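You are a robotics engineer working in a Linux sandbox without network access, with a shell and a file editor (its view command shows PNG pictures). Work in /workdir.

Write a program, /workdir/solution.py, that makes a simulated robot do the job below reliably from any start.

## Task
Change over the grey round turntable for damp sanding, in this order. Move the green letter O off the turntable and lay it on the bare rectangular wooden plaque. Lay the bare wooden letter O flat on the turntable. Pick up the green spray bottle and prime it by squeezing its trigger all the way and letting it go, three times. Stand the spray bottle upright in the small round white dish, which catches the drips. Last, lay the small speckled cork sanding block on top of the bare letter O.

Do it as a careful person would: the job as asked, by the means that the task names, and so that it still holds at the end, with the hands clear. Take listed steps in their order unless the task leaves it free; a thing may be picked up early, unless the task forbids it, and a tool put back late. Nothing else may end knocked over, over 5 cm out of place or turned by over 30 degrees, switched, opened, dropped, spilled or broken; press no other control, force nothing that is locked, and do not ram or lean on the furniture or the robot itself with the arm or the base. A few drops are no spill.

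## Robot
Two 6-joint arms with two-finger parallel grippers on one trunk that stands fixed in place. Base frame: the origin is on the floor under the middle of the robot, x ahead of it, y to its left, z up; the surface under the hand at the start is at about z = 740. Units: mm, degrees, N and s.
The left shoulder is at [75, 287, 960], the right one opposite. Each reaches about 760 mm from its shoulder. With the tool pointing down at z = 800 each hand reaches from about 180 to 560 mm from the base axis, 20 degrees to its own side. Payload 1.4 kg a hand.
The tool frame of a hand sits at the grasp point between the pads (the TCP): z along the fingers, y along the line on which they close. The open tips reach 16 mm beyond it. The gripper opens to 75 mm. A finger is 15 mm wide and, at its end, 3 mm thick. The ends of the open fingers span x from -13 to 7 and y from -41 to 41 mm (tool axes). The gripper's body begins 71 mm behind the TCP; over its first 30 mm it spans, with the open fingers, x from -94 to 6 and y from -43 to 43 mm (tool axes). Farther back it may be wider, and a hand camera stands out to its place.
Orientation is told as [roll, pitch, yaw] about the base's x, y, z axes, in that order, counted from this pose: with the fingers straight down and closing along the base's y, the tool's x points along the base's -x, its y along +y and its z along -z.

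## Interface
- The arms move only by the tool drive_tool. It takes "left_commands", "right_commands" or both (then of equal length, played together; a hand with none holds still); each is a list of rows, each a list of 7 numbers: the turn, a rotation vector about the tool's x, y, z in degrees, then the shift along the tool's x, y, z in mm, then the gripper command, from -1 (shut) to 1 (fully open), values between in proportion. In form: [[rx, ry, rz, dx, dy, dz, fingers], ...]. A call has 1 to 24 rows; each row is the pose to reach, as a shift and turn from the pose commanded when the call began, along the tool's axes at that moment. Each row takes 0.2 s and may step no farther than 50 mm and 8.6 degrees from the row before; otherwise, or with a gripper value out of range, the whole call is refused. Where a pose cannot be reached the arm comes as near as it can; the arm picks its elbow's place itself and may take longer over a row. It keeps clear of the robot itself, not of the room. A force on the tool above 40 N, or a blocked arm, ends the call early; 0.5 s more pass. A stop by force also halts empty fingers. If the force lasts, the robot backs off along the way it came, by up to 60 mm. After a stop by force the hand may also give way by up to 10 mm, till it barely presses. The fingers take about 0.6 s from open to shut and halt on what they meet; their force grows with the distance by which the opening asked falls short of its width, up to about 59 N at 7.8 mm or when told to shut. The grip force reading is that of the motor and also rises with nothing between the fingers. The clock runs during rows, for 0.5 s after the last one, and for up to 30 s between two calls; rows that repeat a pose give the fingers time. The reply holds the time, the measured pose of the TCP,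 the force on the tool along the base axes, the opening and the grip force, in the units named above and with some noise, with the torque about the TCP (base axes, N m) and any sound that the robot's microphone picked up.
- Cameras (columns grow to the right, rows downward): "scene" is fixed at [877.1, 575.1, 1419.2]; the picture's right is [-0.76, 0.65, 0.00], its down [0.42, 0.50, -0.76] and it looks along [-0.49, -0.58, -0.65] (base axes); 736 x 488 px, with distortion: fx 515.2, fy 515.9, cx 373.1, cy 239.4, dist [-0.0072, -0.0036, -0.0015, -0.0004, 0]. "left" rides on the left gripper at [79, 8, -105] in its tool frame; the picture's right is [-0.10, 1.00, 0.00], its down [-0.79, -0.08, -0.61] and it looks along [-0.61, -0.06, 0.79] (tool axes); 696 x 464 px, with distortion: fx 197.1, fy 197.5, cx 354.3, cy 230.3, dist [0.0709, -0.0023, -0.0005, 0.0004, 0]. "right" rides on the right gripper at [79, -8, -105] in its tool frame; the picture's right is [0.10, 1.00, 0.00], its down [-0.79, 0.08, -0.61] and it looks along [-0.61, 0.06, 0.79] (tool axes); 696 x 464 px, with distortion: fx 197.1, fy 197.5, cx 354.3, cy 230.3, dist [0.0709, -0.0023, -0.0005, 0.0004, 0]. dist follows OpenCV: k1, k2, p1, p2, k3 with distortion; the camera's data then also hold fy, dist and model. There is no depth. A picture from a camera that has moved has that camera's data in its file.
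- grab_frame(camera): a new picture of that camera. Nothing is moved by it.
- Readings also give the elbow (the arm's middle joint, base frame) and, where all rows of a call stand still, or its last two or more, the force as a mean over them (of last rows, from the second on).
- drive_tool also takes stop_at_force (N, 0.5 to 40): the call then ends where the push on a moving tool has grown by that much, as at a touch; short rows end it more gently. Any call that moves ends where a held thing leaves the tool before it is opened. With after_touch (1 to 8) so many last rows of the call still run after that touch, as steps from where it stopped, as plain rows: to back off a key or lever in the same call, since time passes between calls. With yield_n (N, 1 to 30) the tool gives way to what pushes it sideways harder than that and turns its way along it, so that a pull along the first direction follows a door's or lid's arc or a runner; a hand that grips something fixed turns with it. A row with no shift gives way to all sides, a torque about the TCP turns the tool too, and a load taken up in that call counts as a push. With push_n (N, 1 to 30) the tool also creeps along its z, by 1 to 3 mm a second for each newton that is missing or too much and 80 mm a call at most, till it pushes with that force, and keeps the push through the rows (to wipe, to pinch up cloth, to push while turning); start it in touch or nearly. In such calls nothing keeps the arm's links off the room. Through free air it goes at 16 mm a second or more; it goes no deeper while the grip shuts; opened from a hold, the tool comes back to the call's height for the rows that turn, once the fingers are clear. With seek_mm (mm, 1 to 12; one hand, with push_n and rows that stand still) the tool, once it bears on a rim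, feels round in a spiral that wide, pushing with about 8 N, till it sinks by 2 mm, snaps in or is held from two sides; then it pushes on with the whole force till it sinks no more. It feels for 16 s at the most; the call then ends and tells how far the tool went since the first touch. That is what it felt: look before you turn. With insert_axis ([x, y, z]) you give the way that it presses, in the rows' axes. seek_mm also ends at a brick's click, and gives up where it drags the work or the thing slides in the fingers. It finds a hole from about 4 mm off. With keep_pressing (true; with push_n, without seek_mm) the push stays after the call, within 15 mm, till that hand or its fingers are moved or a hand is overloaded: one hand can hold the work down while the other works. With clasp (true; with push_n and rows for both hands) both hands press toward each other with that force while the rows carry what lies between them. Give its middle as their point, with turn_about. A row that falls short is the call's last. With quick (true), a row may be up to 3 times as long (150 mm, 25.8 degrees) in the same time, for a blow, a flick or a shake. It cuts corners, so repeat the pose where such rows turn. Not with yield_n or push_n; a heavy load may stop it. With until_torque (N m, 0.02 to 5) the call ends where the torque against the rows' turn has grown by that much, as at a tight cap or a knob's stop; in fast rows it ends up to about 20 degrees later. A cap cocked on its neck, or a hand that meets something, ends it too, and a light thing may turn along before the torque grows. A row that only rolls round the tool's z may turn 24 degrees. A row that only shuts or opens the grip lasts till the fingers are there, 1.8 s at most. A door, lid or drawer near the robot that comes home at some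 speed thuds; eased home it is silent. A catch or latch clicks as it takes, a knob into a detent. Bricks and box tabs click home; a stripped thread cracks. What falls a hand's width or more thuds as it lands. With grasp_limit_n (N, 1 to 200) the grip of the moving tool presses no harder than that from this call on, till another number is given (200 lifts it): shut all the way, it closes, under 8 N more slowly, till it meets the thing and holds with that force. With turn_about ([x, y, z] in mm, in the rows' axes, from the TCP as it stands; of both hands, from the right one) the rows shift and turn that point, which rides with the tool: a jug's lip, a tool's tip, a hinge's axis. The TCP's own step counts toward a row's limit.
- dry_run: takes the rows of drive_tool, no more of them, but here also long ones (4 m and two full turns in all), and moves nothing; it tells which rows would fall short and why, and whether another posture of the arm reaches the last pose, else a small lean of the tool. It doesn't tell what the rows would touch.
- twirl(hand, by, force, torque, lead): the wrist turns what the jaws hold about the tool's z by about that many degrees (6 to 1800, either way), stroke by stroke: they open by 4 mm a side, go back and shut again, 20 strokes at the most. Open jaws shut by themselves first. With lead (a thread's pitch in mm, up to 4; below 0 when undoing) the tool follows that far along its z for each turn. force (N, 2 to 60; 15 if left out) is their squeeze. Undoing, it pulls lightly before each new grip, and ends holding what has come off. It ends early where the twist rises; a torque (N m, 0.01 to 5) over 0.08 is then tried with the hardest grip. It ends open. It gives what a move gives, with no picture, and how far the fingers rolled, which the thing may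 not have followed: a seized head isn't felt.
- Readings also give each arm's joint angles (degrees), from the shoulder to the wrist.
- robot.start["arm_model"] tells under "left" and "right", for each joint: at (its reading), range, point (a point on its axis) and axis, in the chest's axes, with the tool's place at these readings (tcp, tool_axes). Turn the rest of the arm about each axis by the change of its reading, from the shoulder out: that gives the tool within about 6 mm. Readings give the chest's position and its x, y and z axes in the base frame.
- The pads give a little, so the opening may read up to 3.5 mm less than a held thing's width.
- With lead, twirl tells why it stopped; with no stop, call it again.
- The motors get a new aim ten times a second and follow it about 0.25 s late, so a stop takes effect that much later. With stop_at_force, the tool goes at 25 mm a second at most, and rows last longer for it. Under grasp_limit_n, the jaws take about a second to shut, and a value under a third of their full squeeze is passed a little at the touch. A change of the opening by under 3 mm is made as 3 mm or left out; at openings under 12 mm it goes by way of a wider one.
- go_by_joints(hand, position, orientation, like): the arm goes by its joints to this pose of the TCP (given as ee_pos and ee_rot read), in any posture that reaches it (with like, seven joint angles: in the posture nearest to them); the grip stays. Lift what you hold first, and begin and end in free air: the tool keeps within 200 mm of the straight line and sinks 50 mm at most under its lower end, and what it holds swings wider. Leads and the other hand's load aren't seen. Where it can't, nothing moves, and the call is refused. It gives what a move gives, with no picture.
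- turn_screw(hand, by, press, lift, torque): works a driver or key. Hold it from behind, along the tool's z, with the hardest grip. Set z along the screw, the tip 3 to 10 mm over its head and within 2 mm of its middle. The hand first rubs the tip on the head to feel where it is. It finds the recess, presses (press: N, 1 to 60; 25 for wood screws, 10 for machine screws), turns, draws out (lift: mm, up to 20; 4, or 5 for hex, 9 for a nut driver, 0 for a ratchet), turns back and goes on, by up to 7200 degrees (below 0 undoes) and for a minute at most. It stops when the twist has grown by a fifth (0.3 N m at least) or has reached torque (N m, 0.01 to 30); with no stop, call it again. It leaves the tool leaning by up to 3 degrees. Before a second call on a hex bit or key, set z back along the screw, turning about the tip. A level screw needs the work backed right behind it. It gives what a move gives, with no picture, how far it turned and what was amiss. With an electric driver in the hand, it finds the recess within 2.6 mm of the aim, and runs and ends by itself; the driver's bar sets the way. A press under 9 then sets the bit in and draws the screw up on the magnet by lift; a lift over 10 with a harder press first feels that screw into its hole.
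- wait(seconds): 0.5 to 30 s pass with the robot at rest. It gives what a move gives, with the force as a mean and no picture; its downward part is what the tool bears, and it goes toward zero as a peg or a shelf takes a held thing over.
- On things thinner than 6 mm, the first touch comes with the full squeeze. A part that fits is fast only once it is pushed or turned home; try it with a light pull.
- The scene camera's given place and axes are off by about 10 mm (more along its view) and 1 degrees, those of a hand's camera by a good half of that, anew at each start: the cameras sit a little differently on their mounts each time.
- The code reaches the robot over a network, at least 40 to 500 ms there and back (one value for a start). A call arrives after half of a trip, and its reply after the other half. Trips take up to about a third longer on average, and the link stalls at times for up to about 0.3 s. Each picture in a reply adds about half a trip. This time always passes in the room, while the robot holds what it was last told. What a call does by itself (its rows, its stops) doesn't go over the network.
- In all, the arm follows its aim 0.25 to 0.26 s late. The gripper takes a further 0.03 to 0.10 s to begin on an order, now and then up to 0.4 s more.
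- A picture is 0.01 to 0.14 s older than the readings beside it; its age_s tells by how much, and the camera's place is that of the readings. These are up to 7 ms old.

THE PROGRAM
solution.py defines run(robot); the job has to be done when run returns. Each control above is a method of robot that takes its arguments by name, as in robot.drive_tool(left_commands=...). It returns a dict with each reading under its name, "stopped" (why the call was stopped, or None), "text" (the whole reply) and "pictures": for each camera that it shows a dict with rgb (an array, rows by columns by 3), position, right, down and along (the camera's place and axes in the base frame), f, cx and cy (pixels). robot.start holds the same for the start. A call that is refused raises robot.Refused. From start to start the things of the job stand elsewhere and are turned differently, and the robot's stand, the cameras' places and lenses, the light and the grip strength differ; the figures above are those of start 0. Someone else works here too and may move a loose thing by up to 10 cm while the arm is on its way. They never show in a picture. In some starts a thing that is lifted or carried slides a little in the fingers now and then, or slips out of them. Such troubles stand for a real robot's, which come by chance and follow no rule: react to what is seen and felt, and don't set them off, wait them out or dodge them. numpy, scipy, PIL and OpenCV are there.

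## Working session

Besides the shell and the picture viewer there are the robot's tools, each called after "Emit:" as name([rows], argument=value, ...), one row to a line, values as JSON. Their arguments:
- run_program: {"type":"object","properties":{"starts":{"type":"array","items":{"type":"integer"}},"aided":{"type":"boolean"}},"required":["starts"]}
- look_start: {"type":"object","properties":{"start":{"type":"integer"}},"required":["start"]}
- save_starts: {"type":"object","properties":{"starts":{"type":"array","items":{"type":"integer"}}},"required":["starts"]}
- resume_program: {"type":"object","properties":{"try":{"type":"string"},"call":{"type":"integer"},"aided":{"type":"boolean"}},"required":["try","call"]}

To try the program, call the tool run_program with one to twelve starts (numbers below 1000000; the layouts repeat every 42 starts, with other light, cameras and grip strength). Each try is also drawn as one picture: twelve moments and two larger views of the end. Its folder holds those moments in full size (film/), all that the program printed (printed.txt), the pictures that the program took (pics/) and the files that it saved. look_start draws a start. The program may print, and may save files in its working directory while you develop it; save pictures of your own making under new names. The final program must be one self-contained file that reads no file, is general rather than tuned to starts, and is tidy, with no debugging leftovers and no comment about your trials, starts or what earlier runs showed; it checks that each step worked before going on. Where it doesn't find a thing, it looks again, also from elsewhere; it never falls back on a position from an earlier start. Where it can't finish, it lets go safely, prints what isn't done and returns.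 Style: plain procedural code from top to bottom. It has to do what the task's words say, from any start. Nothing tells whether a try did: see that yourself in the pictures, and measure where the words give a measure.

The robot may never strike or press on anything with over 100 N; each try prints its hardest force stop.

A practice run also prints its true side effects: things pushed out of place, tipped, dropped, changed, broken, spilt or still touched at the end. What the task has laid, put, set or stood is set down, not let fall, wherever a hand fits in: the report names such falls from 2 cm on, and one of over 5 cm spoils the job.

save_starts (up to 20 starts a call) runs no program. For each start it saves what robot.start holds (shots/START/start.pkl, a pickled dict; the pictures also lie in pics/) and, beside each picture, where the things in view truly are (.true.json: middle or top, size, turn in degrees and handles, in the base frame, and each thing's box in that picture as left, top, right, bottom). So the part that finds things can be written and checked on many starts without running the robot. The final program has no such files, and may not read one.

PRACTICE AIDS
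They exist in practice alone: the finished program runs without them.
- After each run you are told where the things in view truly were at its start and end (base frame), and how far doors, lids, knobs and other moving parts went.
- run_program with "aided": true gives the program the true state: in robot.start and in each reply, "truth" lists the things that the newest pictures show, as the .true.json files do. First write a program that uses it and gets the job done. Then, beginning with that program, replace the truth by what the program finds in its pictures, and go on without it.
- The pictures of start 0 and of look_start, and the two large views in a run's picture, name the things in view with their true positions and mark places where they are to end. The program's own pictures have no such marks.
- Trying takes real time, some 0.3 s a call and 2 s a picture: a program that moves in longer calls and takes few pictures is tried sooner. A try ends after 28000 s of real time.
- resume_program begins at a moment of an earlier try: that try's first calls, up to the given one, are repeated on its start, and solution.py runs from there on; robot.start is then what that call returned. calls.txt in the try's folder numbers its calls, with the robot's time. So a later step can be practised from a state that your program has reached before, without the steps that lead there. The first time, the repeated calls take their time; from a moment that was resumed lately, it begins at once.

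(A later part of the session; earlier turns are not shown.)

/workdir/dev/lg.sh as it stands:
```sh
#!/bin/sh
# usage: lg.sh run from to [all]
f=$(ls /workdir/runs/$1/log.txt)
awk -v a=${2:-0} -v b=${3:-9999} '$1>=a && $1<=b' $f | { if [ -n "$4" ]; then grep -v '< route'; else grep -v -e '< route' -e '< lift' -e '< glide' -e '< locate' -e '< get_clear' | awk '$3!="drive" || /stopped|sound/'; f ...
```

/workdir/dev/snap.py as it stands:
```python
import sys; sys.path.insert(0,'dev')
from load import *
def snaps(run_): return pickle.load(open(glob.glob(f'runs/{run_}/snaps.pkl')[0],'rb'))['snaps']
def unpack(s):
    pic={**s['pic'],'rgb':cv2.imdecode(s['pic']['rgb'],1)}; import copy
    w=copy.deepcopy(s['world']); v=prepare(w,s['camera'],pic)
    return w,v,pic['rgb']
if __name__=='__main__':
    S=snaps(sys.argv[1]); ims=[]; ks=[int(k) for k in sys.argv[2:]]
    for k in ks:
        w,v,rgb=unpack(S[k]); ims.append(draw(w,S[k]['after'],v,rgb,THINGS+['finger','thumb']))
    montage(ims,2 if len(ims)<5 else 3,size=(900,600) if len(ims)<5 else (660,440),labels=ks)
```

Emit:
run_program(starts=[1045,1046,1047,1048,1049,2016,2017,2018,2019,2020,2021,2022])

```text
start 1045: the program ran to its end; ended at 384 s after 175 calls; force stops 0; side effects: letter o was dropped, not set down; letter o doesn't lie flat; ring letter was let fall 6 cm into its place; picture: runs/040_start1045/film.png
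truly, at the start (base frame, mm): ring letter middle [631.0, -230.0, 813.0], turned -129.0 degrees; bare plaque middle [725.0, -81.0, 749.0], turned 137.0 degrees; bare oh letter middle [277.0, -153.0, 755.0], turned -44.0 degrees; banding wheel top top [636.0, -198.0, 798.0], turned -135.0 degrees; water mister middle [595.0, 51.0, 852.0], turned 163.0 degrees; small spray bottle trigger middle [624.0, 42.0, 920.0], turned to -0.0 degrees (shut 0.0, open 20.0); mixing dish middle [738.0, 222.0, 754.0], turned 171.0 degrees; sanding block middle [442.0, -91.0, 755.0], turned -21.0 degrees; stencilled tee letter middle [257.0, -400.0, 755.0], turned -135.0 degrees; banding wheel head middle [636.0, -198.0, 792.0], turned to 0.0 degrees (shut 0.0, open 360.0); mosaic letter middle [170.0, -492.0, 755.0], turned -135.0 degrees; banding wheel middle [636.0, -198.0, 762.0], turned -135.0 degrees
truly, at the end (base frame, mm): ring letter middle [693.0, -79.0, 801.0], turned -120.0 degrees; bare plaque middle [726.0, -80.0, 749.0], turned 137.0 degrees; bare oh letter middle [277.0, -153.0, 755.0], turned -44.0 degrees; banding wheel top top [636.0, -198.0, 798.0], turned -129.0 degrees; water mister middle [642.0, 145.0, 852.0], turned 151.0 degrees; small spray bottle trigger middle [669.0, 130.0, 920.0], turned to -0.0 degrees (shut 0.0, open 20.0); mixing dish middle [738.0, 222.0, 754.0], turned 171.0 degrees; sanding block middle [442.0, -91.0, 755.0], turned -21.0 degrees; mosaic letter middle [170.0, -492.0, 755.0], turned -135.0 degrees; jar lid middle [355.0, -659.0, 819.0], turned 160.0 degrees; stencilled tee letter middle [257.0, -400.0, 755.0], turned -135.0 degrees; tub lid middle [117.0, -667.0, 789.0], turned 171.0 degrees; sage paint jar middle [355.0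, -659.0, 782.0], turned 160.0 degrees; filler tub middle [117.0, -667.0, 765.0], turned 171.0 degrees; stencilled serif letter middle [-21.0, -535.0, 755.0], turned -135.0 degrees; black paintbrush middle [298.0, -824.0, 829.0], turned -174.0 degrees
truly, parts that move: small spray bottle trigger turns from 0 (shut) to 20 (open) degrees: -0 at the start, -0 to -0 on the way, -0 at the end; banding wheel head turns from 0 (shut) to 360 (open) degrees: 0 at the start, 0 to 6.2 on the way, 6.2 at the end
Trouble: the green O slipped out of the right hand
Trouble: the green O slipped out of the right hand
Trouble: no grasp of the green O will do
Trouble: no grasp of the green O will do
Trouble: no grasp of the green O will do
Trouble: no grasp of the green O will do
Trouble: no grasp of the green O will do
Not done: lay the green O on the plaque; lay the bare O on the turntable; prime the bottle; stand the bottle in the dish; lay the block on the bare O; check that all of it holds

start 1046: the program ran to its end; ended at 427 s after 261 calls; force stops 0; side effects: none; picture: runs/040_start1046/film.png
truly, at the start (base frame, mm): ring letter middle [573.0, -228.0, 813.0], turned 49.0 degrees; bare plaque middle [695.0, -90.0, 749.0], turned -28.0 degrees; bare oh letter middle [345.0, -204.0, 755.0], turned 112.0 degrees; banding wheel top top [601.0, -233.0, 798.0], turned -135.0 degrees; water mister middle [414.0, 78.0, 852.0], turned -23.0 degrees; small spray bottle trigger middle [385.0, 90.0, 920.0], turned to -0.0 degrees (shut 0.0, open 20.0); mixing dish middle [575.0, 94.0, 754.0], turned 117.0 degrees; sanding block middle [433.0, -93.0, 755.0], turned 132.0 degrees; stencilled tee letter middle [222.0, -436.0, 755.0], turned -135.0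 degrees; banding wheel head middle [601.0, -233.0, 792.0], turned to -0.0 degrees (shut 0.0, open 360.0); banding wheel middle [601.0, -233.0, 762.0], turned -135.0 degrees; mosaic letter middle [135.0, -527.0, 755.0], turned -135.0 degrees
truly, at the end (base frame, mm): ring letter middle [700.0, -71.0, 773.0], turned 92.0 degrees; bare plaque middle [696.0, -90.0, 749.0], turned -29.0 degrees; bare oh letter middle [604.0, -234.0, 813.0], turned 113.0 degrees; banding wheel top top [601.0, -233.0, 798.0], turned -131.0 degrees; water mister middle [567.0, 96.0, 861.0], turned -5.0 degrees; small spray bottle trigger middle [537.0, 99.0, 929.0], turned to -0.0 degrees (shut 0.0, open 20.0); mixing dish middle [576.0, 94.0, 754.0], turned 116.0 degrees; sanding block middle [608.0, -235.0, 844.0], turned -158.0 degrees; stencilled tee letter middle [222.0, -436.0, 755.0], turned -135.0 degrees; jar lid middle [319.0, -695.0, 819.0], turned 160.0 degrees; mosaic letter middle [135.0, -527.0, 755.0], turned -135.0 degrees; sage paint jar middle [319.0, -695.0, 782.0], turned 160.0 degrees; tub lid middle [81.0, -703.0, 789.0], turned 171.0 degrees; filler tub middle [81.0, -703.0, 765.0], turned 171.0 degrees; grey paintbrush middle [457.0, -603.0, 746.0], turned -57.0 degrees; stencilled serif letter middle [-57.0, -570.0, 755.0], turned -135.0 degrees
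truly, parts that move: small spray bottle trigger turns from 0 (shut) to 20 (open) degrees: -0 at the start, -0 to 20 on the way, -0 at the end; banding wheel head turns from 0 (shut) to 360 (open) degrees: -0 at the start, -2 to 3.6 on the way, 3.5 at the end
Trouble: the bottle slipped out of the left hand
The turntable is changed over.

start 1047: the program ran to its end; ended at 593 s after 359 calls; force stops 0; side effects: none; picture: runs/040_start1047/film.png
truly, at the start (base frame, mm): ring letter middle [570.0, 328.0, 813.0], turned -171.0 degrees; bare plaque middle [560.0, 510.0, 749.0], turned 0.0 degrees; bare oh letter middle [561.0, 91.0, 755.0], turned -108.0 degrees; banding wheel top top [590.0, 310.0, 798.0], turned -90.0 degrees; water mister middle [424.0, 335.0, 852.0], turned 177.0 degrees; small spray bottle trigger middle [455.0, 334.0, 920.0], turned to -0.0 degrees (shut 0.0, open 20.0); mixing dish middle [344.0, 523.0, 754.0], turned 163.0 degrees; sanding block middle [291.0, 321.0, 755.0], turned 172.0 degrees; stencilled tee letter middle [465.0, -101.0, 755.0], turned -90.0 degrees; mosaic letter middle [468.0, -227.0, 755.0], turned -90.0 degrees; banding wheel head middle [590.0, 310.0, 792.0], turned to -0.0 degrees (shut 0.0, open 360.0); banding wheel middle [590.0, 310.0, 762.0], turned -90.0 degrees
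truly, at the end (base frame, mm): ring letter middle [560.0, 511.0, 773.0], turned -90.0 degrees; bare plaque middle [560.0, 510.0, 749.0], turned 0.0 degrees; bare oh letter middle [591.0, 311.0, 813.0], turned -125.0 degrees; water mister middle [325.0, 500.0, 862.0], turned 173.0 degrees; small spray bottle trigger middle [355.0, 496.0, 930.0], turned to -0.0 degrees (shut 0.0, open 20.0); mixing dish middle [318.0, 501.0, 754.0], turned 171.0 degrees; sanding block middle [583.0, 317.0, 844.0], turned 66.0 degrees; stencilled serif letter middle [363.0, -393.0, 755.0], turned -90.0 degrees; daisy letter middle [488.0, -526.0, 758.0], turned -90.0 degrees; tub lid middle [554.0, -389.0, 789.0], turned -144.0 degrees; bare aitch letter middle [540.0, 635.0, 755.0], turned -93.0 degrees; filler tub middle [554.0, -389.0, 765.0], turned -144.0 degrees; flowered mug middle [561.0, -695.0, 791.0], turned -154.0 degrees
truly, parts that move: small spray bottle trigger turns from 0 (shut) to 20 (open) degrees: -0 at the start, -0 to 20 on the way, -0 at the end; banding wheel head turns from 0 (shut) to 360 (open) degrees: -0 at the start, -0.2 to 1.4 on the way, -0.1 at the end
Trouble: the bare O is not where it was
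Trouble: the bottle does not rest well on the dish
Trouble: the bottle does not rest well on the dish
The turntable is changed over.

start 1048: the program ran to its end; ended at 533 s after 273 calls; force stops 0; side effects: none; picture: runs/040_start1048/film.png
truly, at the start (base frame, mm): ring letter middle [502.0, 321.0, 813.0], turned 2.0 degrees; bare plaque middle [604.0, 499.0, 749.0], turned 8.0 degrees; bare oh letter middle [446.0, 51.0, 755.0], turned 64.0 degrees; banding wheel top top [540.0, 310.0, 798.0], turned -90.0 degrees; water mister middle [256.0, 402.0, 852.0], turned -167.0 degrees; small spray bottle trigger middle [286.0, 409.0, 920.0], turned to -0.0 degrees (shut 0.0, open 20.0); mixing dish middle [184.0, 646.0, 754.0], turned 179.0 degrees; sanding block middle [304.0, 215.0, 755.0], turned 86.0 degrees; stencilled tee letter middle [415.0, -101.0, 755.0], turned -90.0 degrees; banding wheel head middle [540.0, 310.0, 792.0], turned to -0.0 degrees (shut 0.0, open 360.0); mosaic letter middle [418.0, -227.0, 755.0], turned -90.0 degrees; banding wheel middle [540.0, 310.0, 762.0], turned -90.0 degrees; bare aitch letter middle [490.0, 635.0, 755.0], turned -93.0 degrees; filler crumb middle [269.0, -348.0, 741.0], turned -90.0 degrees
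truly, at the end (base frame, mm): ring letter middle [604.0, 500.0, 773.0], turned -82.0 degrees; bare plaque middle [604.0, 499.0, 749.0], turned 8.0 degrees; bare oh letter middle [539.0, 307.0, 813.0], turned 77.0 degrees; water mister middle [192.0, 649.0, 861.0], turned -149.0 degrees; small spray bottle trigger middle [218.0, 663.0, 930.0], turned to -0.0 degrees (shut 0.0, open 20.0); mixing dish middle [185.0, 647.0, 754.0], turned 179.0 degrees; sanding block middle [539.0, 307.0, 844.0], turned 167.0 degrees; stencilled serif letter middle [313.0, -393.0, 755.0], turned -90.0 degrees; daisy letter middle [438.0, -526.0, 758.0], turned -90.0 degrees; tub lid middle [504.0, -389.0, 789.0], turned -144.0 degrees; bare aitch letter middle [490.0, 635.0, 755.0], turned -93.0 degrees; filler tub middle [504.0, -389.0, 765.0], turned -144.0 degrees; flowered mug middle [511.0, -695.0, 791.0], turned -154.0 degrees; mosaic letter middle [418.0, -227.0, 755.0], turned -90.0 degrees; banding wheel head middle [540.0, 310.0, 792.0], turned to 2.8 degrees (shut 0.0, open 360.0)
truly, parts that move: small spray bottle trigger turns from 0 (shut) to 20 (open) degrees: -0 at the start, -0 to 20 on the way, -0 at the end; banding wheel head turns from 0 (shut) to 360 (open) degrees: -0 at the start, -0 to 2.8 on the way, 2.8 at the end
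Trouble: the bottle does not rest well on the dish
The turntable is changed over.

start 1049: the program ran to its end; ended at 453 s after 253 calls; force stops 0; side effects: none; picture: runs/040_start1049/film.png
truly, at the start (base frame, mm): ring letter middle [559.0, 292.0, 813.0], turned 161.0 degrees; bare plaque middle [591.0, 490.0, 749.0], turned 0.0 degrees; bare oh letter middle [365.0, 95.0, 755.0], turned -163.0 degrees; banding wheel top top [540.0, 310.0, 798.0], turned -90.0 degrees; water mister middle [207.0, 432.0, 852.0], turned -81.0 degrees; small spray bottle trigger middle [202.0, 463.0, 920.0], turned to -0.0 degrees (shut 0.0, open 20.0); mixing dish middle [341.0, 519.0, 754.0], turned 4.0 degrees; sanding block middle [311.0, 300.0, 755.0], turned 154.0 degrees; stencilled tee letter middle [415.0, -101.0, 755.0], turned -90.0 degrees; banding wheel head middle [540.0, 310.0, 792.0], turned to 0.0 degrees (shut 0.0, open 360.0); mosaic letter middle [418.0, -227.0, 755.0], turned -90.0 degrees; banding wheel middle [540.0, 310.0, 762.0], turned -90.0 degrees; filler crumb middle [269.0, -348.0, 741.0], turned -90.0 degrees
truly, at the end (base frame, mm): ring letter middle [592.0, 490.0, 773.0], turned 90.0 degrees; bare plaque middle [591.0, 490.0, 749.0], turned 0.0 degrees; bare oh letter middle [538.0, 313.0, 813.0], turned -30.0 degrees; banding wheel top top [540.0, 310.0, 798.0], turned -91.0 degrees; water mister middle [352.0, 512.0, 861.0], turned 179.0 degrees; small spray bottle trigger middle [383.0, 506.0, 929.0], turned to -0.0 degrees (shut 0.0, open 20.0); mixing dish middle [345.0, 520.0, 754.0], turned 5.0 degrees; sanding block middle [539.0, 314.0, 844.0], turned -125.0 degrees; stencilled serif letter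 middle [313.0, -393.0, 755.0], turned -90.0 degrees; daisy letter middle [438.0, -526.0, 758.0], turned -90.0 degrees; tub lid middle [504.0, -389.0, 789.0], turned -144.0 degrees; bare aitch letter middle [490.0, 635.0, 755.0], turned -93.0 degrees; filler tub middle [504.0, -389.0, 765.0], turned -144.0 degrees; flowered mug middle [511.0, -695.0, 791.0], turned -154.0 degrees; mosaic letter middle [418.0, -227.0, 755.0], turned -90.0 degrees; banding wheel head middle [540.0, 310.0, 792.0], turned to -0.8 degrees (shut 0.0, open 360.0)
truly, parts that move: small spray bottle trigger turns from 0 (shut) to 20 (open) degrees: -0 at the start, -0 to 20 on the way, -0 at the end; banding wheel head turns from 0 (shut) to 360 (open) degrees: 0 at the start, -0.8 to 0.3 on the way, -0.8 at the end
Trouble: the bare O is not where it was
The turntable is changed over.

start 2016: the program ran to its end; ended at 497 s after 269 calls; force stops 0; side effects: none; picture: runs/040_start2016/film.png
truly, at the start (base frame, mm): ring letter middle [608.0, -172.0, 813.0], turned 1.0 degrees; bare plaque middle [688.0, -22.0, 749.0], turned -38.0 degrees; bare oh letter middle [337.0, -218.0, 755.0], turned 6.0 degrees; banding wheel top top [601.0, -163.0, 798.0], turned -135.0 degrees; water mister middle [524.0, 80.0, 852.0], turned 149.0 degrees; small spray bottle trigger middle [550.0, 64.0, 920.0], turned to -0.0 degrees (shut 0.0, open 20.0); mixing dish middle [591.0, 282.0, 754.0], turned -137.0 degrees; sanding block middle [311.0, -3.0, 755.0], turned 140.0 degrees; jar lid middle [319.0, -624.0, 819.0], turned 160.0 degrees; stencilled tee letter middle [222.0, -365.0, 755.0], turned -135.0 degrees; mosaic letter middle [135.0, -457.0, 755.0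], turned -135.0 degrees; sage paint jar middle [319.0, -624.0, 782.0], turned 160.0 degrees; tub lid middle [81.0, -632.0, 789.0], turned 171.0 degrees; grey paintbrush middle [457.0, -532.0, 746.0], turned -57.0 degrees; filler tub middle [81.0, -632.0, 765.0], turned 171.0 degrees; crumpled glove middle [423.0, -648.0, 746.0]
truly, at the end (base frame, mm): ring letter middle [698.0, 10.0, 773.0], turned -64.0 degrees; bare plaque middle [689.0, -21.0, 749.0], turned -38.0 degrees; bare oh letter middle [602.0, -157.0, 813.0], turned -47.0 degrees; banding wheel top top [601.0, -163.0, 798.0], turned -141.0 degrees; water mister middle [599.0, 280.0, 862.0], turned 173.0 degrees; small spray bottle trigger middle [629.0, 275.0, 930.0], turned to -0.0 degrees (shut 0.0, open 20.0); mixing dish middle [590.0, 282.0, 754.0], turned -137.0 degrees; sanding block middle [605.0, -157.0, 844.0], turned 44.0 degrees; jar lid middle [319.0, -624.0, 819.0], turned 160.0 degrees; sage paint jar middle [319.0, -624.0, 782.0], turned 160.0 degrees; mosaic letter middle [135.0, -457.0, 755.0], turned -135.0 degrees; stencilled tee letter middle [222.0, -365.0, 755.0], turned -135.0 degrees; tub lid middle [81.0, -632.0, 789.0], turned 171.0 degrees; filler tub middle [81.0, -632.0, 765.0], turned 171.0 degrees; black paintbrush middle [263.0, -789.0, 829.0], turned -174.0 degrees; grey paintbrush middle [457.0, -532.0, 746.0], turned -57.0 degrees
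truly, parts that move: small spray bottle trigger turns from 0 (shut) to 20 (open) degrees: -0 at the start, -0 to 20 on the way, -0 at the end; banding wheel head turns from 0 (shut) to 360 (open) degrees: 0 at the start, -6.3 to 0 on the way, -6.2 at the end
The turntable is changed over.

start 2017: the program ran to its end; ended at 439 s after 247 calls; force stops 0; side effects: none; picture: runs/040_start2017/film.png
truly, at the start (base frame, mm): ring letter middle [626.0, 18.0, 813.0], turned -170.0 degrees; bare plaque middle [670.0, 169.0, 749.0], turned 9.0 degrees; bare oh letter middle [507.0, -190.0, 755.0], turned -83.0 degrees; banding wheel top top [640.0, 10.0, 798.0], turned -90.0 degrees; water mister middle [445.0, 97.0, 852.0], turned 96.0 degrees; small spray bottle trigger middle [448.0, 67.0, 920.0], turned to -0.0 degrees (shut 0.0, open 20.0); mixing dish middle [419.0, 363.0, 754.0], turned 143.0 degrees; sanding block middle [293.0, -114.0, 755.0], turned 82.0 degrees; banding wheel head middle [640.0, 10.0, 792.0], turned to -0.0 degrees (shut 0.0, open 360.0); stencilled tee letter middle [515.0, -401.0, 755.0], turned -90.0 degrees; bare aitch letter middle [590.0, 335.0, 755.0], turned -93.0 degrees; banding wheel middle [640.0, 10.0, 762.0], turned -90.0 degrees
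truly, at the end (base frame, mm): ring letter middle [673.0, 190.0, 773.0], turned -121.0 degrees; bare plaque middle [671.0, 169.0, 749.0], turned 9.0 degrees; bare oh letter middle [625.0, 11.0, 813.0], turned -81.0 degrees; water mister middle [428.0, 365.0, 862.0], turned -165.0 degrees; small spray bottle trigger middle [459.0, 372.0, 929.0], turned to -0.0 degrees (shut 0.0, open 20.0); mixing dish middle [419.0, 363.0, 754.0], turned 143.0 degrees; sanding block middle [632.0, 11.0, 844.0], turned 157.0 degrees; stencilled serif letter middle [413.0, -693.0, 755.0], turned -90.0 degrees; mosaic letter middle [518.0, -527.0, 755.0], turned -90.0 degrees; stencilled tee letter middle [515.0, -401.0, 755.0], turned -90.0 degrees
truly, parts that move: small spray bottle trigger turns from 0 (shut) to 20 (open) degrees: -0 at the start, -0 to 20 on the way, -0 at the end; banding wheel head turns from 0 (shut) to 360 (open) degrees: -0 at the start, -2.2 to 1.5 on the way, -2.2 at the end; glue gun trigger turns from 0 (shut) to 22 (open) degrees: -0 at the start, -0 to -0 on the way, -0 at the end
Trouble: the green O slipped out of the left hand
The turntable is changed over.

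start 2018: the program ran to its end; ended at 817 s after 399 calls; force stops 0; side effects: none; picture: runs/040_start2018/film.png
truly, at the start (base frame, mm): ring letter middle [584.0, -195.0, 813.0], turned 47.0 degrees; bare plaque middle [657.0, 8.0, 749.0], turned -46.0 degrees; bare oh letter middle [386.0, -273.0, 755.0], turned 77.0 degrees; banding wheel top top [601.0, -163.0, 798.0], turned -135.0 degrees; water mister middle [560.0, 185.0, 852.0], turned -135.0 degrees; small spray bottle trigger middle [581.0, 207.0, 920.0], turned to -0.0 degrees (shut 0.0, open 20.0); mixing dish middle [748.0, 258.0, 754.0], turned -132.0 degrees; sanding block middle [299.0, 29.0, 755.0], turned 20.0 degrees; stencilled tee letter middle [222.0, -365.0, 755.0], turned -135.0 degrees; banding wheel head middle [601.0, -163.0, 792.0], turned to 0.0 degrees (shut 0.0, open 360.0); banding wheel middle [601.0, -163.0, 762.0], turned -135.0 degrees; mosaic letter middle [135.0, -457.0, 755.0], turned -135.0 degrees
truly, at the end (base frame, mm): ring letter middle [650.0, 15.0, 773.0], turned -130.0 degrees; bare plaque middle [657.0, 8.0, 749.0], turned -46.0 degrees; bare oh letter middle [603.0, -160.0, 813.0], turned 92.0 degrees; water mister middle [752.0, 256.0, 862.0], turned 179.0 degrees; small spray bottle trigger middle [779.0, 255.0, 931.0], turned to -0.0 degrees (shut 0.0, open 20.0); mixing dish middle [748.0, 257.0, 754.0], turned -133.0 degrees; sanding block middle [608.0, -159.0, 844.0], turned 3.0 degrees; jar lid middle [319.0, -624.0, 819.0], turned 160.0 degrees; sage paint jar middle [319.0, -624.0, 782.0], turned 160.0 degrees; mosaic letter middle [135.0, -457.0, 755.0], turned -135.0 degrees; tub lid middle [81.0, -632.0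, 789.0], turned 171.0 degrees; stencilled tee letter middle [222.0, -365.0, 755.0], turned -135.0 degrees; filler tub middle [81.0, -632.0, 765.0], turned 171.0 degrees; black paintbrush middle [263.0, -789.0, 829.0], turned -174.0 degrees; jar lid middle [114.0, -775.0, 805.0], turned -142.0 degrees; grey paintbrush middle [457.0, -532.0, 746.0], turned -57.0 degrees
truly, parts that move: small spray bottle trigger turns from 0 (shut) to 20 (open) degrees: -0 at the start, -0 to 20 on the way, -0 at the end; banding wheel head turns from 0 (shut) to 360 (open) degrees: 0 at the start, -0.6 to 10.1 on the way, 8.9 at the end; glue gun trigger turns from 0 (shut) to 22 (open) degrees: -0 at the start, -0 to -0 on the way, -0 at the end; glue gun switch slides from 0 (shut) to 16 (open) mm: 0 at the start, 0 to 0 on the way, 0 at the end
Trouble: the green O slipped out of the left hand
Trouble: the bare O slipped out of the right hand
Trouble: the fingers did not get round the trigger
The turntable is changed over.

start 2019: the program ran to its end; ended at 614 s after 347 calls; force stops 0; side effects: none; picture: runs/040_start2019/film.png
truly, at the start (base frame, mm): ring letter middle [582.0, -170.0, 813.0], turned 100.0 degrees; bare plaque middle [698.0, 8.0, 749.0], turned 134.0 degrees; bare oh letter middle [284.0, -106.0, 755.0], turned -150.0 degrees; banding wheel top top [601.0, -163.0, 798.0], turned -135.0 degrees; water mister middle [487.0, 198.0, 852.0], turned -139.0 degrees; small spray bottle trigger middle [510.0, 218.0, 920.0], turned to -0.0 degrees (shut 0.0, open 20.0); mixing dish middle [691.0, 291.0, 754.0], turned -17.0 degrees; sanding block middle [517.0, 13.0, 755.0], turned 109.0 degrees; jar lid middle [319.0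, -624.0, 819.0], turned 160.0 degrees; stencilled tee letter middle [222.0, -365.0, 755.0], turned -135.0 degrees; mosaic letter middle [135.0, -457.0, 755.0], turned -135.0 degrees; sage paint jar middle [319.0, -624.0, 782.0], turned 160.0 degrees; grey paintbrush middle [457.0, -532.0, 746.0], turned -57.0 degrees; crumpled glove middle [423.0, -648.0, 746.0]; black paintbrush middle [262.0, -789.0, 829.0], turned -174.0 degrees; crumpled glove middle [428.0, -718.0, 745.0]
truly, at the end (base frame, mm): ring letter middle [695.0, 8.0, 773.0], turned 44.0 degrees; bare plaque middle [698.0, 8.0, 749.0], turned 134.0 degrees; bare oh letter middle [603.0, -165.0, 813.0], turned 86.0 degrees; water mister middle [702.0, 290.0, 862.0], turned 180.0 degrees; small spray bottle trigger middle [733.0, 291.0, 929.0], turned to -0.0 degrees (shut 0.0, open 20.0); mixing dish middle [694.0, 290.0, 754.0], turned -17.0 degrees; sanding block middle [604.0, -166.0, 844.0], turned -5.0 degrees; jar lid middle [319.0, -624.0, 819.0], turned 160.0 degrees; sage paint jar middle [319.0, -624.0, 782.0], turned 160.0 degrees; mosaic letter middle [135.0, -457.0, 755.0], turned -135.0 degrees; tub lid middle [81.0, -632.0, 789.0], turned 171.0 degrees; stencilled tee letter middle [222.0, -365.0, 755.0], turned -135.0 degrees; filler tub middle [81.0, -632.0, 765.0], turned 171.0 degrees; black paintbrush middle [262.0, -789.0, 829.0], turned -174.0 degrees; jar lid middle [113.0, -775.0, 805.0], turned -142.0 degrees; grey paintbrush middle [457.0, -532.0, 746.0], turned -57.0 degrees
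truly, parts that move: small spray bottle trigger turns from 0 (shut) to 20 (open) degrees: -0 at the start, -0 to 20 on the way, -0 at the end; banding wheel head turns from 0 (shut) to 360 (open) degrees: -0 at the start, -0.1 to 1.8 on the way, 1.8 at the end; glue gun trigger turns from 0 (shut) to 22 (open) degrees: -0 at the start, -0 to -0 on the way, -0 at the end
The turntable is changed over.

start 2020: the program ran to its end; ended at 646 s after 440 calls; force stops 0; side effects: none; picture: runs/040_start2020/film.png
truly, at the start (base frame, mm): ring letter middle [661.0, -146.0, 813.0], turned -32.0 degrees; bare plaque middle [718.0, 20.0, 749.0], turned -49.0 degrees; bare oh letter middle [416.0, -215.0, 755.0], turned -104.0 degrees; banding wheel top top [636.0, -127.0, 798.0], turned -135.0 degrees; water mister middle [492.0, 164.0, 852.0], turned 146.0 degrees; small spray bottle trigger middle [517.0, 146.0, 920.0], turned to -0.0 degrees (shut 0.0, open 20.0); mixing dish middle [748.0, 313.0, 754.0], turned 11.0 degrees; sanding block middle [395.0, 43.0, 755.0], turned -142.0 degrees; stencilled tee letter middle [257.0, -330.0, 755.0], turned -135.0 degrees; mosaic letter middle [170.0, -421.0, 755.0], turned -135.0 degrees; banding wheel head middle [636.0, -127.0, 792.0], turned to 0.0 degrees (shut 0.0, open 360.0); banding wheel middle [636.0, -127.0, 762.0], turned -135.0 degrees
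truly, at the end (base frame, mm): ring letter middle [720.0, 29.0, 773.0], turned -133.0 degrees; bare plaque middle [720.0, 19.0, 749.0], turned -49.0 degrees; bare oh letter middle [639.0, -120.0, 813.0], turned -67.0 degrees; banding wheel top top [636.0, -127.0, 798.0], turned -139.0 degrees; water mister middle [752.0, 314.0, 862.0], turned -178.0 degrees; small spray bottle trigger middle [778.0, 317.0, 931.0], turned to -0.0 degrees (shut 0.0, open 20.0); mixing dish middle [749.0, 312.0, 754.0], turned 11.0 degrees; sanding block middle [645.0, -120.0, 844.0], turned -161.0 degrees; jar lid middle [355.0, -589.0, 819.0], turned 160.0 degrees; tub lid middle [117.0, -596.0, 789.0], turned 171.0 degrees; sage paint jar middle [355.0, -589.0, 782.0], turned 160.0 degrees; mosaic letter middle [170.0, -421.0, 755.0], turned -135.0 degrees; black paintbrush middle [298.0, -753.0, 829.0], turned -174.0 degrees; stencilled tee letter middle [257.0, -330.0, 755.0], turned -135.0 degrees; jar lid middle [149.0, -739.0, 805.0], turned -142.0 degrees; bottle cap middle [207.0, -846.0, 934.0], turned -164.0 degrees
truly, parts that move: small spray bottle trigger turns from 0 (shut) to 20 (open) degrees: -0 at the start, -0 to 20 on the way, -0 at the end; banding wheel head turns from 0 (shut) to 360 (open) degrees: 0 at the start, -7.9 to 0 on the way, -4.1 at the end; glue gun trigger turns from 0 (shut) to 22 (open) degrees: -0 at the start, -0 to -0 on the way, -0 at the end
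The turntable is changed over.

start 2021: the program ran to its end; ended at 807 s after 397 calls; force stops 0; side effects: none; picture: runs/040_start2021/film.png
truly, at the start (base frame, mm): ring letter middle [622.0, -162.0, 813.0], turned 68.0 degrees; bare plaque middle [687.0, -4.0, 749.0], turned 135.0 degrees; bare oh letter middle [346.0, -259.0, 755.0], turned -128.0 degrees; banding wheel top top [601.0, -163.0, 798.0], turned -135.0 degrees; water mister middle [541.0, 209.0, 852.0], turned -122.0 degrees; small spray bottle trigger middle [557.0, 235.0, 920.0], turned to -0.0 degrees (shut 0.0, open 20.0); mixing dish middle [702.0, 243.0, 754.0], turned -41.0 degrees; sanding block middle [346.0, -54.0, 755.0], turned 144.0 degrees; stencilled tee letter middle [222.0, -365.0, 755.0], turned -135.0 degrees; banding wheel head middle [601.0, -163.0, 792.0], turned to 0.0 degrees (shut 0.0, open 360.0); banding wheel middle [601.0, -163.0, 762.0], turned -135.0 degrees; mosaic letter middle [135.0, -457.0, 755.0], turned -135.0 degrees
truly, at the end (base frame, mm): ring letter middle [687.0, -1.0, 773.0], turned 45.0 degrees; bare plaque middle [688.0, -5.0, 749.0], turned 136.0 degrees; bare oh letter middle [601.0, -160.0, 813.0], turned -64.0 degrees; banding wheel top top [601.0, -163.0, 798.0], turned -140.0 degrees; water mister middle [718.0, 245.0, 861.0], turned 174.0 degrees; small spray bottle trigger middle [749.0, 246.0, 928.0], turned to -0.0 degrees (shut 0.0, open 20.0); mixing dish middle [707.0, 242.0, 754.0], turned -41.0 degrees; sanding block middle [604.0, -160.0, 844.0], turned -153.0 degrees; jar lid middle [319.0, -624.0, 819.0], turned 160.0 degrees; sage paint jar middle [319.0, -624.0, 782.0], turned 160.0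 degrees; mosaic letter middle [135.0, -457.0, 755.0], turned -135.0 degrees; stencilled tee letter middle [222.0, -365.0, 755.0], turned -135.0 degrees; tub lid middle [81.0, -632.0, 789.0], turned 171.0 degrees; filler tub middle [81.0, -632.0, 765.0], turned 171.0 degrees; black paintbrush middle [263.0, -789.0, 829.0], turned -174.0 degrees; grey paintbrush middle [457.0, -532.0, 746.0], turned -57.0 degrees
truly, parts that move: small spray bottle trigger turns from 0 (shut) to 20 (open) degrees: -0 at the start, -0 to 20 on the way, -0 at the end; banding wheel head turns from 0 (shut) to 360 (open) degrees: 0 at the start, -4.7 to 0.1 on the way, -4.7 at the end; glue gun trigger turns from 0 (shut) to 22 (open) degrees: -0 at the start, -0 to -0 on the way, -0 at the end
Trouble: the bottle slipped out of the left hand
Trouble: the bottle does not rest well on the dish
The turntable is changed over.

start 2022: the program ran to its end; ended at 421 s after 241 calls; force stops 0; side effects: none; picture: runs/040_start2022/film.png
truly, at the start (base frame, mm): ring letter middle [678.0, -59.0, 813.0], turned -116.0 degrees; bare plaque middle [627.0, 120.0, 749.0], turned 6.0 degrees; bare oh letter middle [491.0, -260.0, 755.0], turned -157.0 degrees; banding wheel top top [690.0, -40.0, 798.0], turned -90.0 degrees; water mister middle [335.0, 61.0, 852.0], turned 87.0 degrees; small spray bottle trigger middle [333.0, 31.0, 920.0], turned to -0.0 degrees (shut 0.0, open 20.0); mixing dish middle [346.0, 192.0, 754.0], turned -104.0 degrees; sanding block middle [482.0, -34.0, 755.0], turned -154.0 degrees
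truly, at the end (base frame, mm): ring letter middle [632.0, 128.0, 773.0], turned -85.0 degrees; bare plaque middle [630.0, 119.0, 749.0], turned 6.0 degrees; bare oh letter middle [669.0, -45.0, 813.0], turned -78.0 degrees; banding wheel top top [690.0, -40.0, 798.0], turned -92.0 degrees; water mister middle [355.0, 187.0, 861.0], turned 162.0 degrees; small spray bottle trigger middle [384.0, 177.0, 929.0], turned to -0.0 degrees (shut 0.0, open 20.0); mixing dish middle [348.0, 191.0, 754.0], turned -103.0 degrees; sanding block middle [676.0, -42.0, 844.0], turned -158.0 degrees; stencilled serif letter middle [463.0, -743.0, 755.0], turned -90.0 degrees; mosaic letter middle [568.0, -577.0, 755.0], turned -90.0 degrees
truly, parts that move: small spray bottle trigger turns from 0 (shut) to 20 (open) degrees: -0 at the start, -0 to 20 on the way, -0 at the end; banding wheel head turns from 0 (shut) to 360 (open) degrees: -0 at the start, -3.4 to -0 on the way, -1.6 at the end
Trouble: the bottle slipped out of the left hand
The turntable is changed over.
```

View /workdir/runs/040_start1045/film.png

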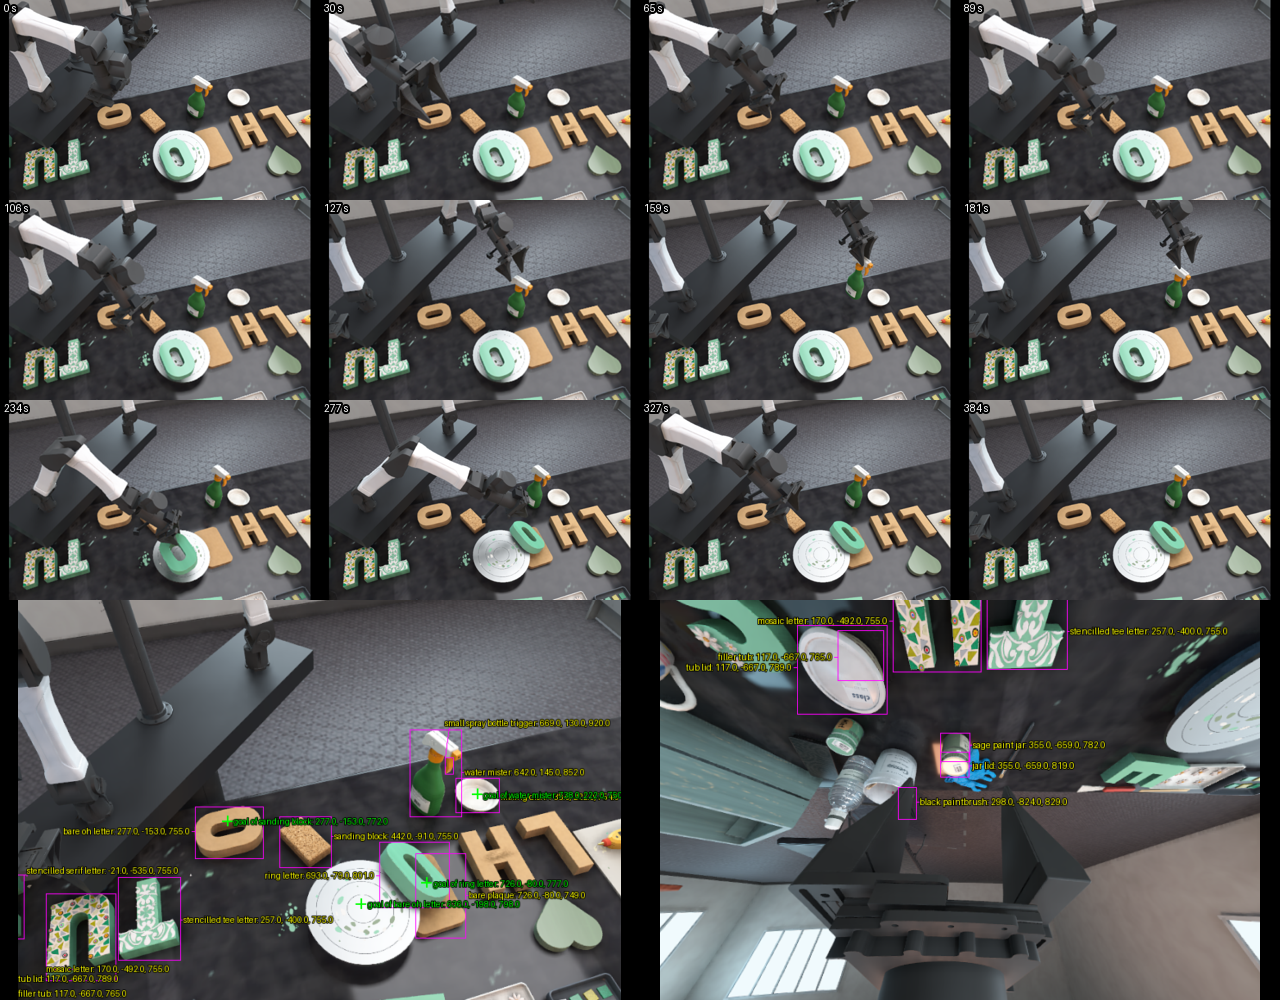

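```bash
cd /workdir; dev/lg.sh 040_start1045 35 175 | cut -c1-190
```

```text
 36 96.3 look#20 scene pla gre | tur gre bot bar dis pla blo |
 36 96.3 < plan [green O] cost 69.3 right [607.2 -180.9 826. ] h15 t56 spot False
 36 96.3 < plan [green O] cost 49.3 right [607.2 -180.9 826. ] h15 t56 spot False
 38 105.6 look#21 scene bot | tur gre bot bar dis pla blo |
 38 105.6 < plan [bottle] cost 12.2 left [594.7 50.8 951.9] h-16 t55 spot False
 40 113.2 < travel [right] [233.6 -506.8 1050. ] h-50 t20 miss [-3.4 0.6 1.7]
 43 121.9 < travel [left] [533.2 68.3 996.7] h-16 t55 miss [0.6 0.6 0.9]
 46 124.5 look#22 left bot | tur gre bot dis pla |
 49 128.7 look#23 left bot | tur gre bot dis pla |
 50 131.0 < home_in [left] miss [-1.3 -0.2 -2.1] 0.4deg
 63 146.0 look#24 scene bot | tur gre bot bar dis pla blo |
 63 146.0 < pick [left, bottle]
 72 156.0 < travel [left] [640.5 144.3 1011. ] h-28 t56 miss [0.4 0.4 -0.4]
 75 158.5 look#25 scene bot | tur gre bot bar dis pla blo |
 77 160.5 look#26 scene | tur gre bot bar dis pla blo |
 83 166.5 look#27 scene bot | tur gre bot bar dis pla blo |
 83 166.5 < home_in [left] miss [-0.2 1. -0.1] 0.3deg
 90 178.5 look#28 left bot | tur gre bot pla |
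 90 178.5 < set_down [left, bottle] True
 92 180.4 look#29 scene bot | tur gre bot bar dis pla blo |
 92 180.4 < plan [green O] cost 49.6 right [607.6 -181.4 826.1] h15 t56 spot False
 95 194.5 < travel [left] [233.6 506.8 1050. ] h50 t20 miss [-0.7 0.7 -1.7]
 98 203.3 < travel [right] [607.6 -181.4 886.1] h15 t56 miss [-1.3 -1.3 0.9]
101 205.9 look#30 right gre | tur gre pla |
104 212.2 look#31 right gre | tur gre |
104 212.2 < home_in [right] miss [-1. 1.7 -2.4] 0.5deg
110 230.0 look#32 right gre | tur gre | JUMP [gre]
110 230.0 < pick [right, green O]
112 236.6 drive r 19 [633. -112.4 930.5] w 0.0 f 43.2 [0.4 -0.6 0. ] stopped in row 4 (right hand): the held thing left the tool; the comma 
112 236.6 !! travel RuntimeError(the green O slipped out of the right hand)
112 236.6 !! set_down RuntimeError(the green O slipped out of the right hand)
114 237.8 look#33 scene pla gre | tur gre bot bar dis pla blo | JUMP [gre]
114 237.8 < plan [green O] cost 49.7 right [615.3 -123.6 829.7] h33 t56 spot False
116 246.3 < travel [right] [615.3 -123.6 889.7] h33 t56 miss [-0.4 0.1 -1.8]
119 249.1 look#34 right gre | gre bot |
122 254.0 look#35 right gre | tur gre |
122 254.0 < home_in [right] miss [0.3 -1.2 -1.9] 0.3deg
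127 269.8 look#36 right gre | tur gre | JUMP [gre]
127 269.8 < pick [right, green O]
129 275.8 drive r 12 [664.6 -65.6 898.7] w 0.0 f 38.0 [0.7 -0.3 1.3] stopped in row 6 (right hand): the held thing left the tool; the comma 
129 275.8 !! travel RuntimeError(the green O slipped out of the right hand)
129 275.8 !! set_down RuntimeError(the green O slipped out of the right hand)
131 277.0 look#37 scene pla gre? | tur bot bar dis pla blo |
133 283.7 < travel [right] [503.4 -172.1 1017.1] h-6 t47 miss [-0.2 0.1 2. ]
136 286.5 look#38 right gre | tur gre bot dis pla |
136 286.5 < plan [green O] cost inf None False spot False
138 292.5 look#39 scene pla gre? | tur bot bar dis pla blo |
140 298.5 < travel [right] [525.4 -116. 1016.5] h1 t47 miss [-0.6 -0.1 -1.2]
142 299.7 look#40 right gre? | tur bot dis pla |
144 304.9 < travel [right] [493.1 -199.2 1020.8] h6 t48 miss [-1.6 0.8 0.3]
146 306.2 look#41 right gre | tur gre bot dis |
146 306.2 < plan [green O] cost inf None False spot False
148 312.5 look#42 scene pla gre? | tur bot bar dis pla blo |
150 319.0 < travel [right] [526.9 -232.3 1022.4] h4 t45 miss [-0.6 -0.9 -2. ]
152 320.3 look#43 right gre | tur gre bot dis |
152 320.3 < plan [green O] cost inf None False spot False
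154 326.6 look#44 scene pla gre? | tur bot bar dis pla blo |
157 339.0 < travel [left] [530. 11.3 1018.9] h-18 t51 miss [-0. 0.2 2. ]
160 341.7 look#45 left gre? | tur bot pla |
162 347.3 < travel [right] [524.8 -224.3 1016.1] h43 t43 miss [-0.7 -0.3 -1.8]
164 348.6 look#46 right gre | tur gre bot dis blo |
164 348.6 < plan [green O] cost inf None False spot False
166 354.8 look#47 scene pla gre? | tur bot bar dis pla blo |
168 361.1 < travel [right] [513.4 -222.7 1029.9] h13 t49 miss [-0. -0.7 -1.6]
170 362.4 look#48 right gre | tur gre bot dis |
170 362.4 < plan [green O] cost inf None False spot False
173 377.0 < travel [left] [233.6 506.8 1050. ] h50 t20 miss [-0.2 1. -2.6]
175 383.4 < travel [right] [233.6 -506.8 1050. ] h-50 t20 miss [-0.3 2. -1.5]
```

```bash
cd /workdir; python dev/snap.py 040_start1045 31 32 35 36; dev/lg.sh 040_start1045 104 130 all | cut -c1-190; cat dev/t8.py | head -40
```

```text
104 212.2 look#31 right gre | tur gre |
104 212.2 < home_in [right] miss [-1. 1.7 -2.4] 0.5deg
105 218.8 drive r 9 [615. -177.5 818.7] w 63.9 f 0.2 [-2.3 -0.4 5.2] 
105 218.8 < glide [right] miss [2.7 0.6 5.7] 0.8deg
106 219.9 drive r 2 [611.7 -178.5 811.8] w 63.9 f 0.1 [-5.9 -0.5 2.1] 
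106 219.9 < glide [right] miss [-0.5 -0.4 -1.3] 0.2deg
107 225.9 drive r 2 [612.5 -179.5 812.2] w 46.5 f 56.3 [-0.8 -0.8 4. ] 
108 228.7 drive r 10 [605.8 -180.1 854.6] w 42.5 f 55.6 [3.5 1.4 -4.6] 
108 228.7 < lift [right]
110 230.0 look#32 right gre | tur gre | JUMP [gre]
110 230.0 < pick [right, green O]
112 236.6 drive r 19 [633. -112.4 930.5] w 0.0 f 43.2 [0.4 -0.6 0. ] stopped in row 4 (right hand): the held thing left the tool; the comma 
112 236.6 !! travel RuntimeError(the green O slipped out of the right hand)
112 236.6 !! set_down RuntimeError(the green O slipped out of the right hand)
112 236.6 < get_clear []
114 237.8 look#33 scene pla gre | tur gre bot bar dis pla blo | JUMP [gre]
114 237.8 < locate [plaque, green O]
114 237.8 < plan [green O] cost 49.7 right [615.3 -123.6 829.7] h33 t56 spot False
116 246.3 drive r 8 [618.5 -121.7 875.6] w 0.0 f 42.9 [-0.9 1. 1.9] 
116 246.3 < travel [right] [615.3 -123.6 889.7] h33 t56 miss [-0.4 0.1 -1.8]
117 247.8 drive r 2 [617.8 -121.7 873.1] w 64.5 f 0.0 [0.3 -0.2 0.5] 
119 249.1 look#34 right gre | gre bot |
120 252.8 drive r 3 [617.5 -124.3 848.1] w 64.5 f 0.1 [-1. -0.1 1.8] 
120 252.8 < glide [right] miss [-0.2 -1.2 -1.6] 0.2deg
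122 254.0 look#35 right gre | tur gre |
122 254.0 < home_in [right] miss [0.3 -1.2 -1.9] 0.3deg
123 259.7 drive r 9 [615.1 -121.6 813.5] w 64.5 f 0.0 [3.5 0.5 2.1] 
123 259.7 < glide [right] miss [-2.3 1.4 -1.2] 0.4deg
124 265.7 drive r 2 [617.3 -121.9 815. ] w 45.9 f 56.0 [1.1 0. 3.4] 
125 268.6 drive r 10 [611.5 -122.6 857.1] w 42.5 f 56.0 [-1. 0.1 -4.3] 
125 268.6 < lift [right]
127 269.8 look#36 right gre | tur gre | JUMP [gre]
127 269.8 < pick [right, green O]
129 275.8 drive r 12 [664.6 -65.6 898.7] w 0.0 f 38.0 [0.7 -0.3 1.3] stopped in row 6 (right hand): the held thing left the tool; the comma 
129 275.8 !! travel RuntimeError(the green O slipped out of the right hand)
129 275.8 !! set_down RuntimeError(the green O slipped out of the right hand)
129 275.8 < get_clear []
import sys; sys.path.insert(0,'dev')
from load import *
def desc(T):
    z=T[:3,2]; return 't%.0f'%(np.degrees(np.arccos(-z[2])))
def bend(g): return ('*' if abs(squared(g)[0,1])<0.99 else '')+('~%.0f'%np.degrees(np.arcsin(abs(g[2,1]))) if abs(g[2,1])>0.05 else '')
def gm(w,hand,name,T,op):
    g=[];m=[];o=[]
    for h in (0,20,40,60):
        a,mm=readings_for(w['belief'],hand,raised(T,h)); k,ot,wa=arm_gaps(w,hand,a,op,obstacles(w,name)); g.append(k[wa>=25].min()); m.append(mm); o.append(ot.min())
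    return ('g%.0f'%min(g) if min(g)<14 else '')+('c%.0f'%min(o) if min(o)<5 else '')+('m%.0f'%min(m) if min(m)<10 else '')
def move(w,name,onward,ends):
    out=''
    for stage in range(3):
        c,hand,grasp,spot=plan(w,name,onward)
        if hand is None: return out+'NONE ',None,None
        out+=f'{c:.0f}{hand[0]}{bend(grasp) if "O" in name else ""}{desc(thing_pose(w,name)@grasp)}{gm(w,hand,name,thing_pose(w,name)@grasp,OPENINGS[name])} '
        grasp=squared(grasp)
        if spot is None: break
        out+='@%.0f%s '%(spot[2,3],gm(w,hand,name,spot@grasp,OPENINGS[name]-10)); w['belief']=with_thing(w['belief'],name,spot,RESTING)
    if ends is not None:
        c=laying_cost(w,hand,name,grasp[None],ends)[0]
        if not np.isfinite(c.min()): return out+'NOLAY ',hand,grasp
        out+='L'+gm(w,hand,name,ends[0][c.argmin()]@grasp,OPENINGS[name]-10)+' '; w['belief']=with_thing(w['belief'],name,ends[0][c.argmin()],RESTING)
    return out,hand,grasp
def job(i):
    w=pickle.load(open(f'/tmp/w{i}.pkl','rb')); out=f'{i:2d} '; t=time.time(); moved=False
    for name,target in PLACES.items():
        if 'O' in name and not moved and bottle_in_the_way(w,name,target):
            sp=spots_out_of_the_way(w); moved=True; out+='ASIDE '+move(w,'bottle',cheapest_laying(w,'bottle',sp),sp)[0]+'%s '%thing_pose(w,'bottle')[:2,3].round().astype(int)
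        ends=goals(w,name,target); on=cheapest_laying(w,name,ends)
        if name=='bottle':
            o,hand,g=move(w,name,lambda arm,gs: priming_options(w,arm,gs)[0]+np.minimum(on(arm,gs),REGRASP+2),None)
            out+=o
            if hand: out+='p%.0f '%priming_options(w,hand,g[None])[0][0]; c=laying_cost(w,hand,name,g[None],ends)[0]; out+='d%.0f '%c.min(); w['belief']=with_thing(w['belief'],name,ends[0][c.argmin()],RESTING)
        else: out+=move(w,name,on,ends)[0]
        if name=='green O':
            r=inv(thing_pose(w,target))@thing_pose(w,name); out+='>%.0f,%.0f a%.0f '%(*r[:2,3],abs(np.degrees(np.arctan2(r[1,0],r[0,0]))%180-90))
        out+='| '
    return out+'%.0fs'%(time.time()-t)
if __name__=='__main__':
```

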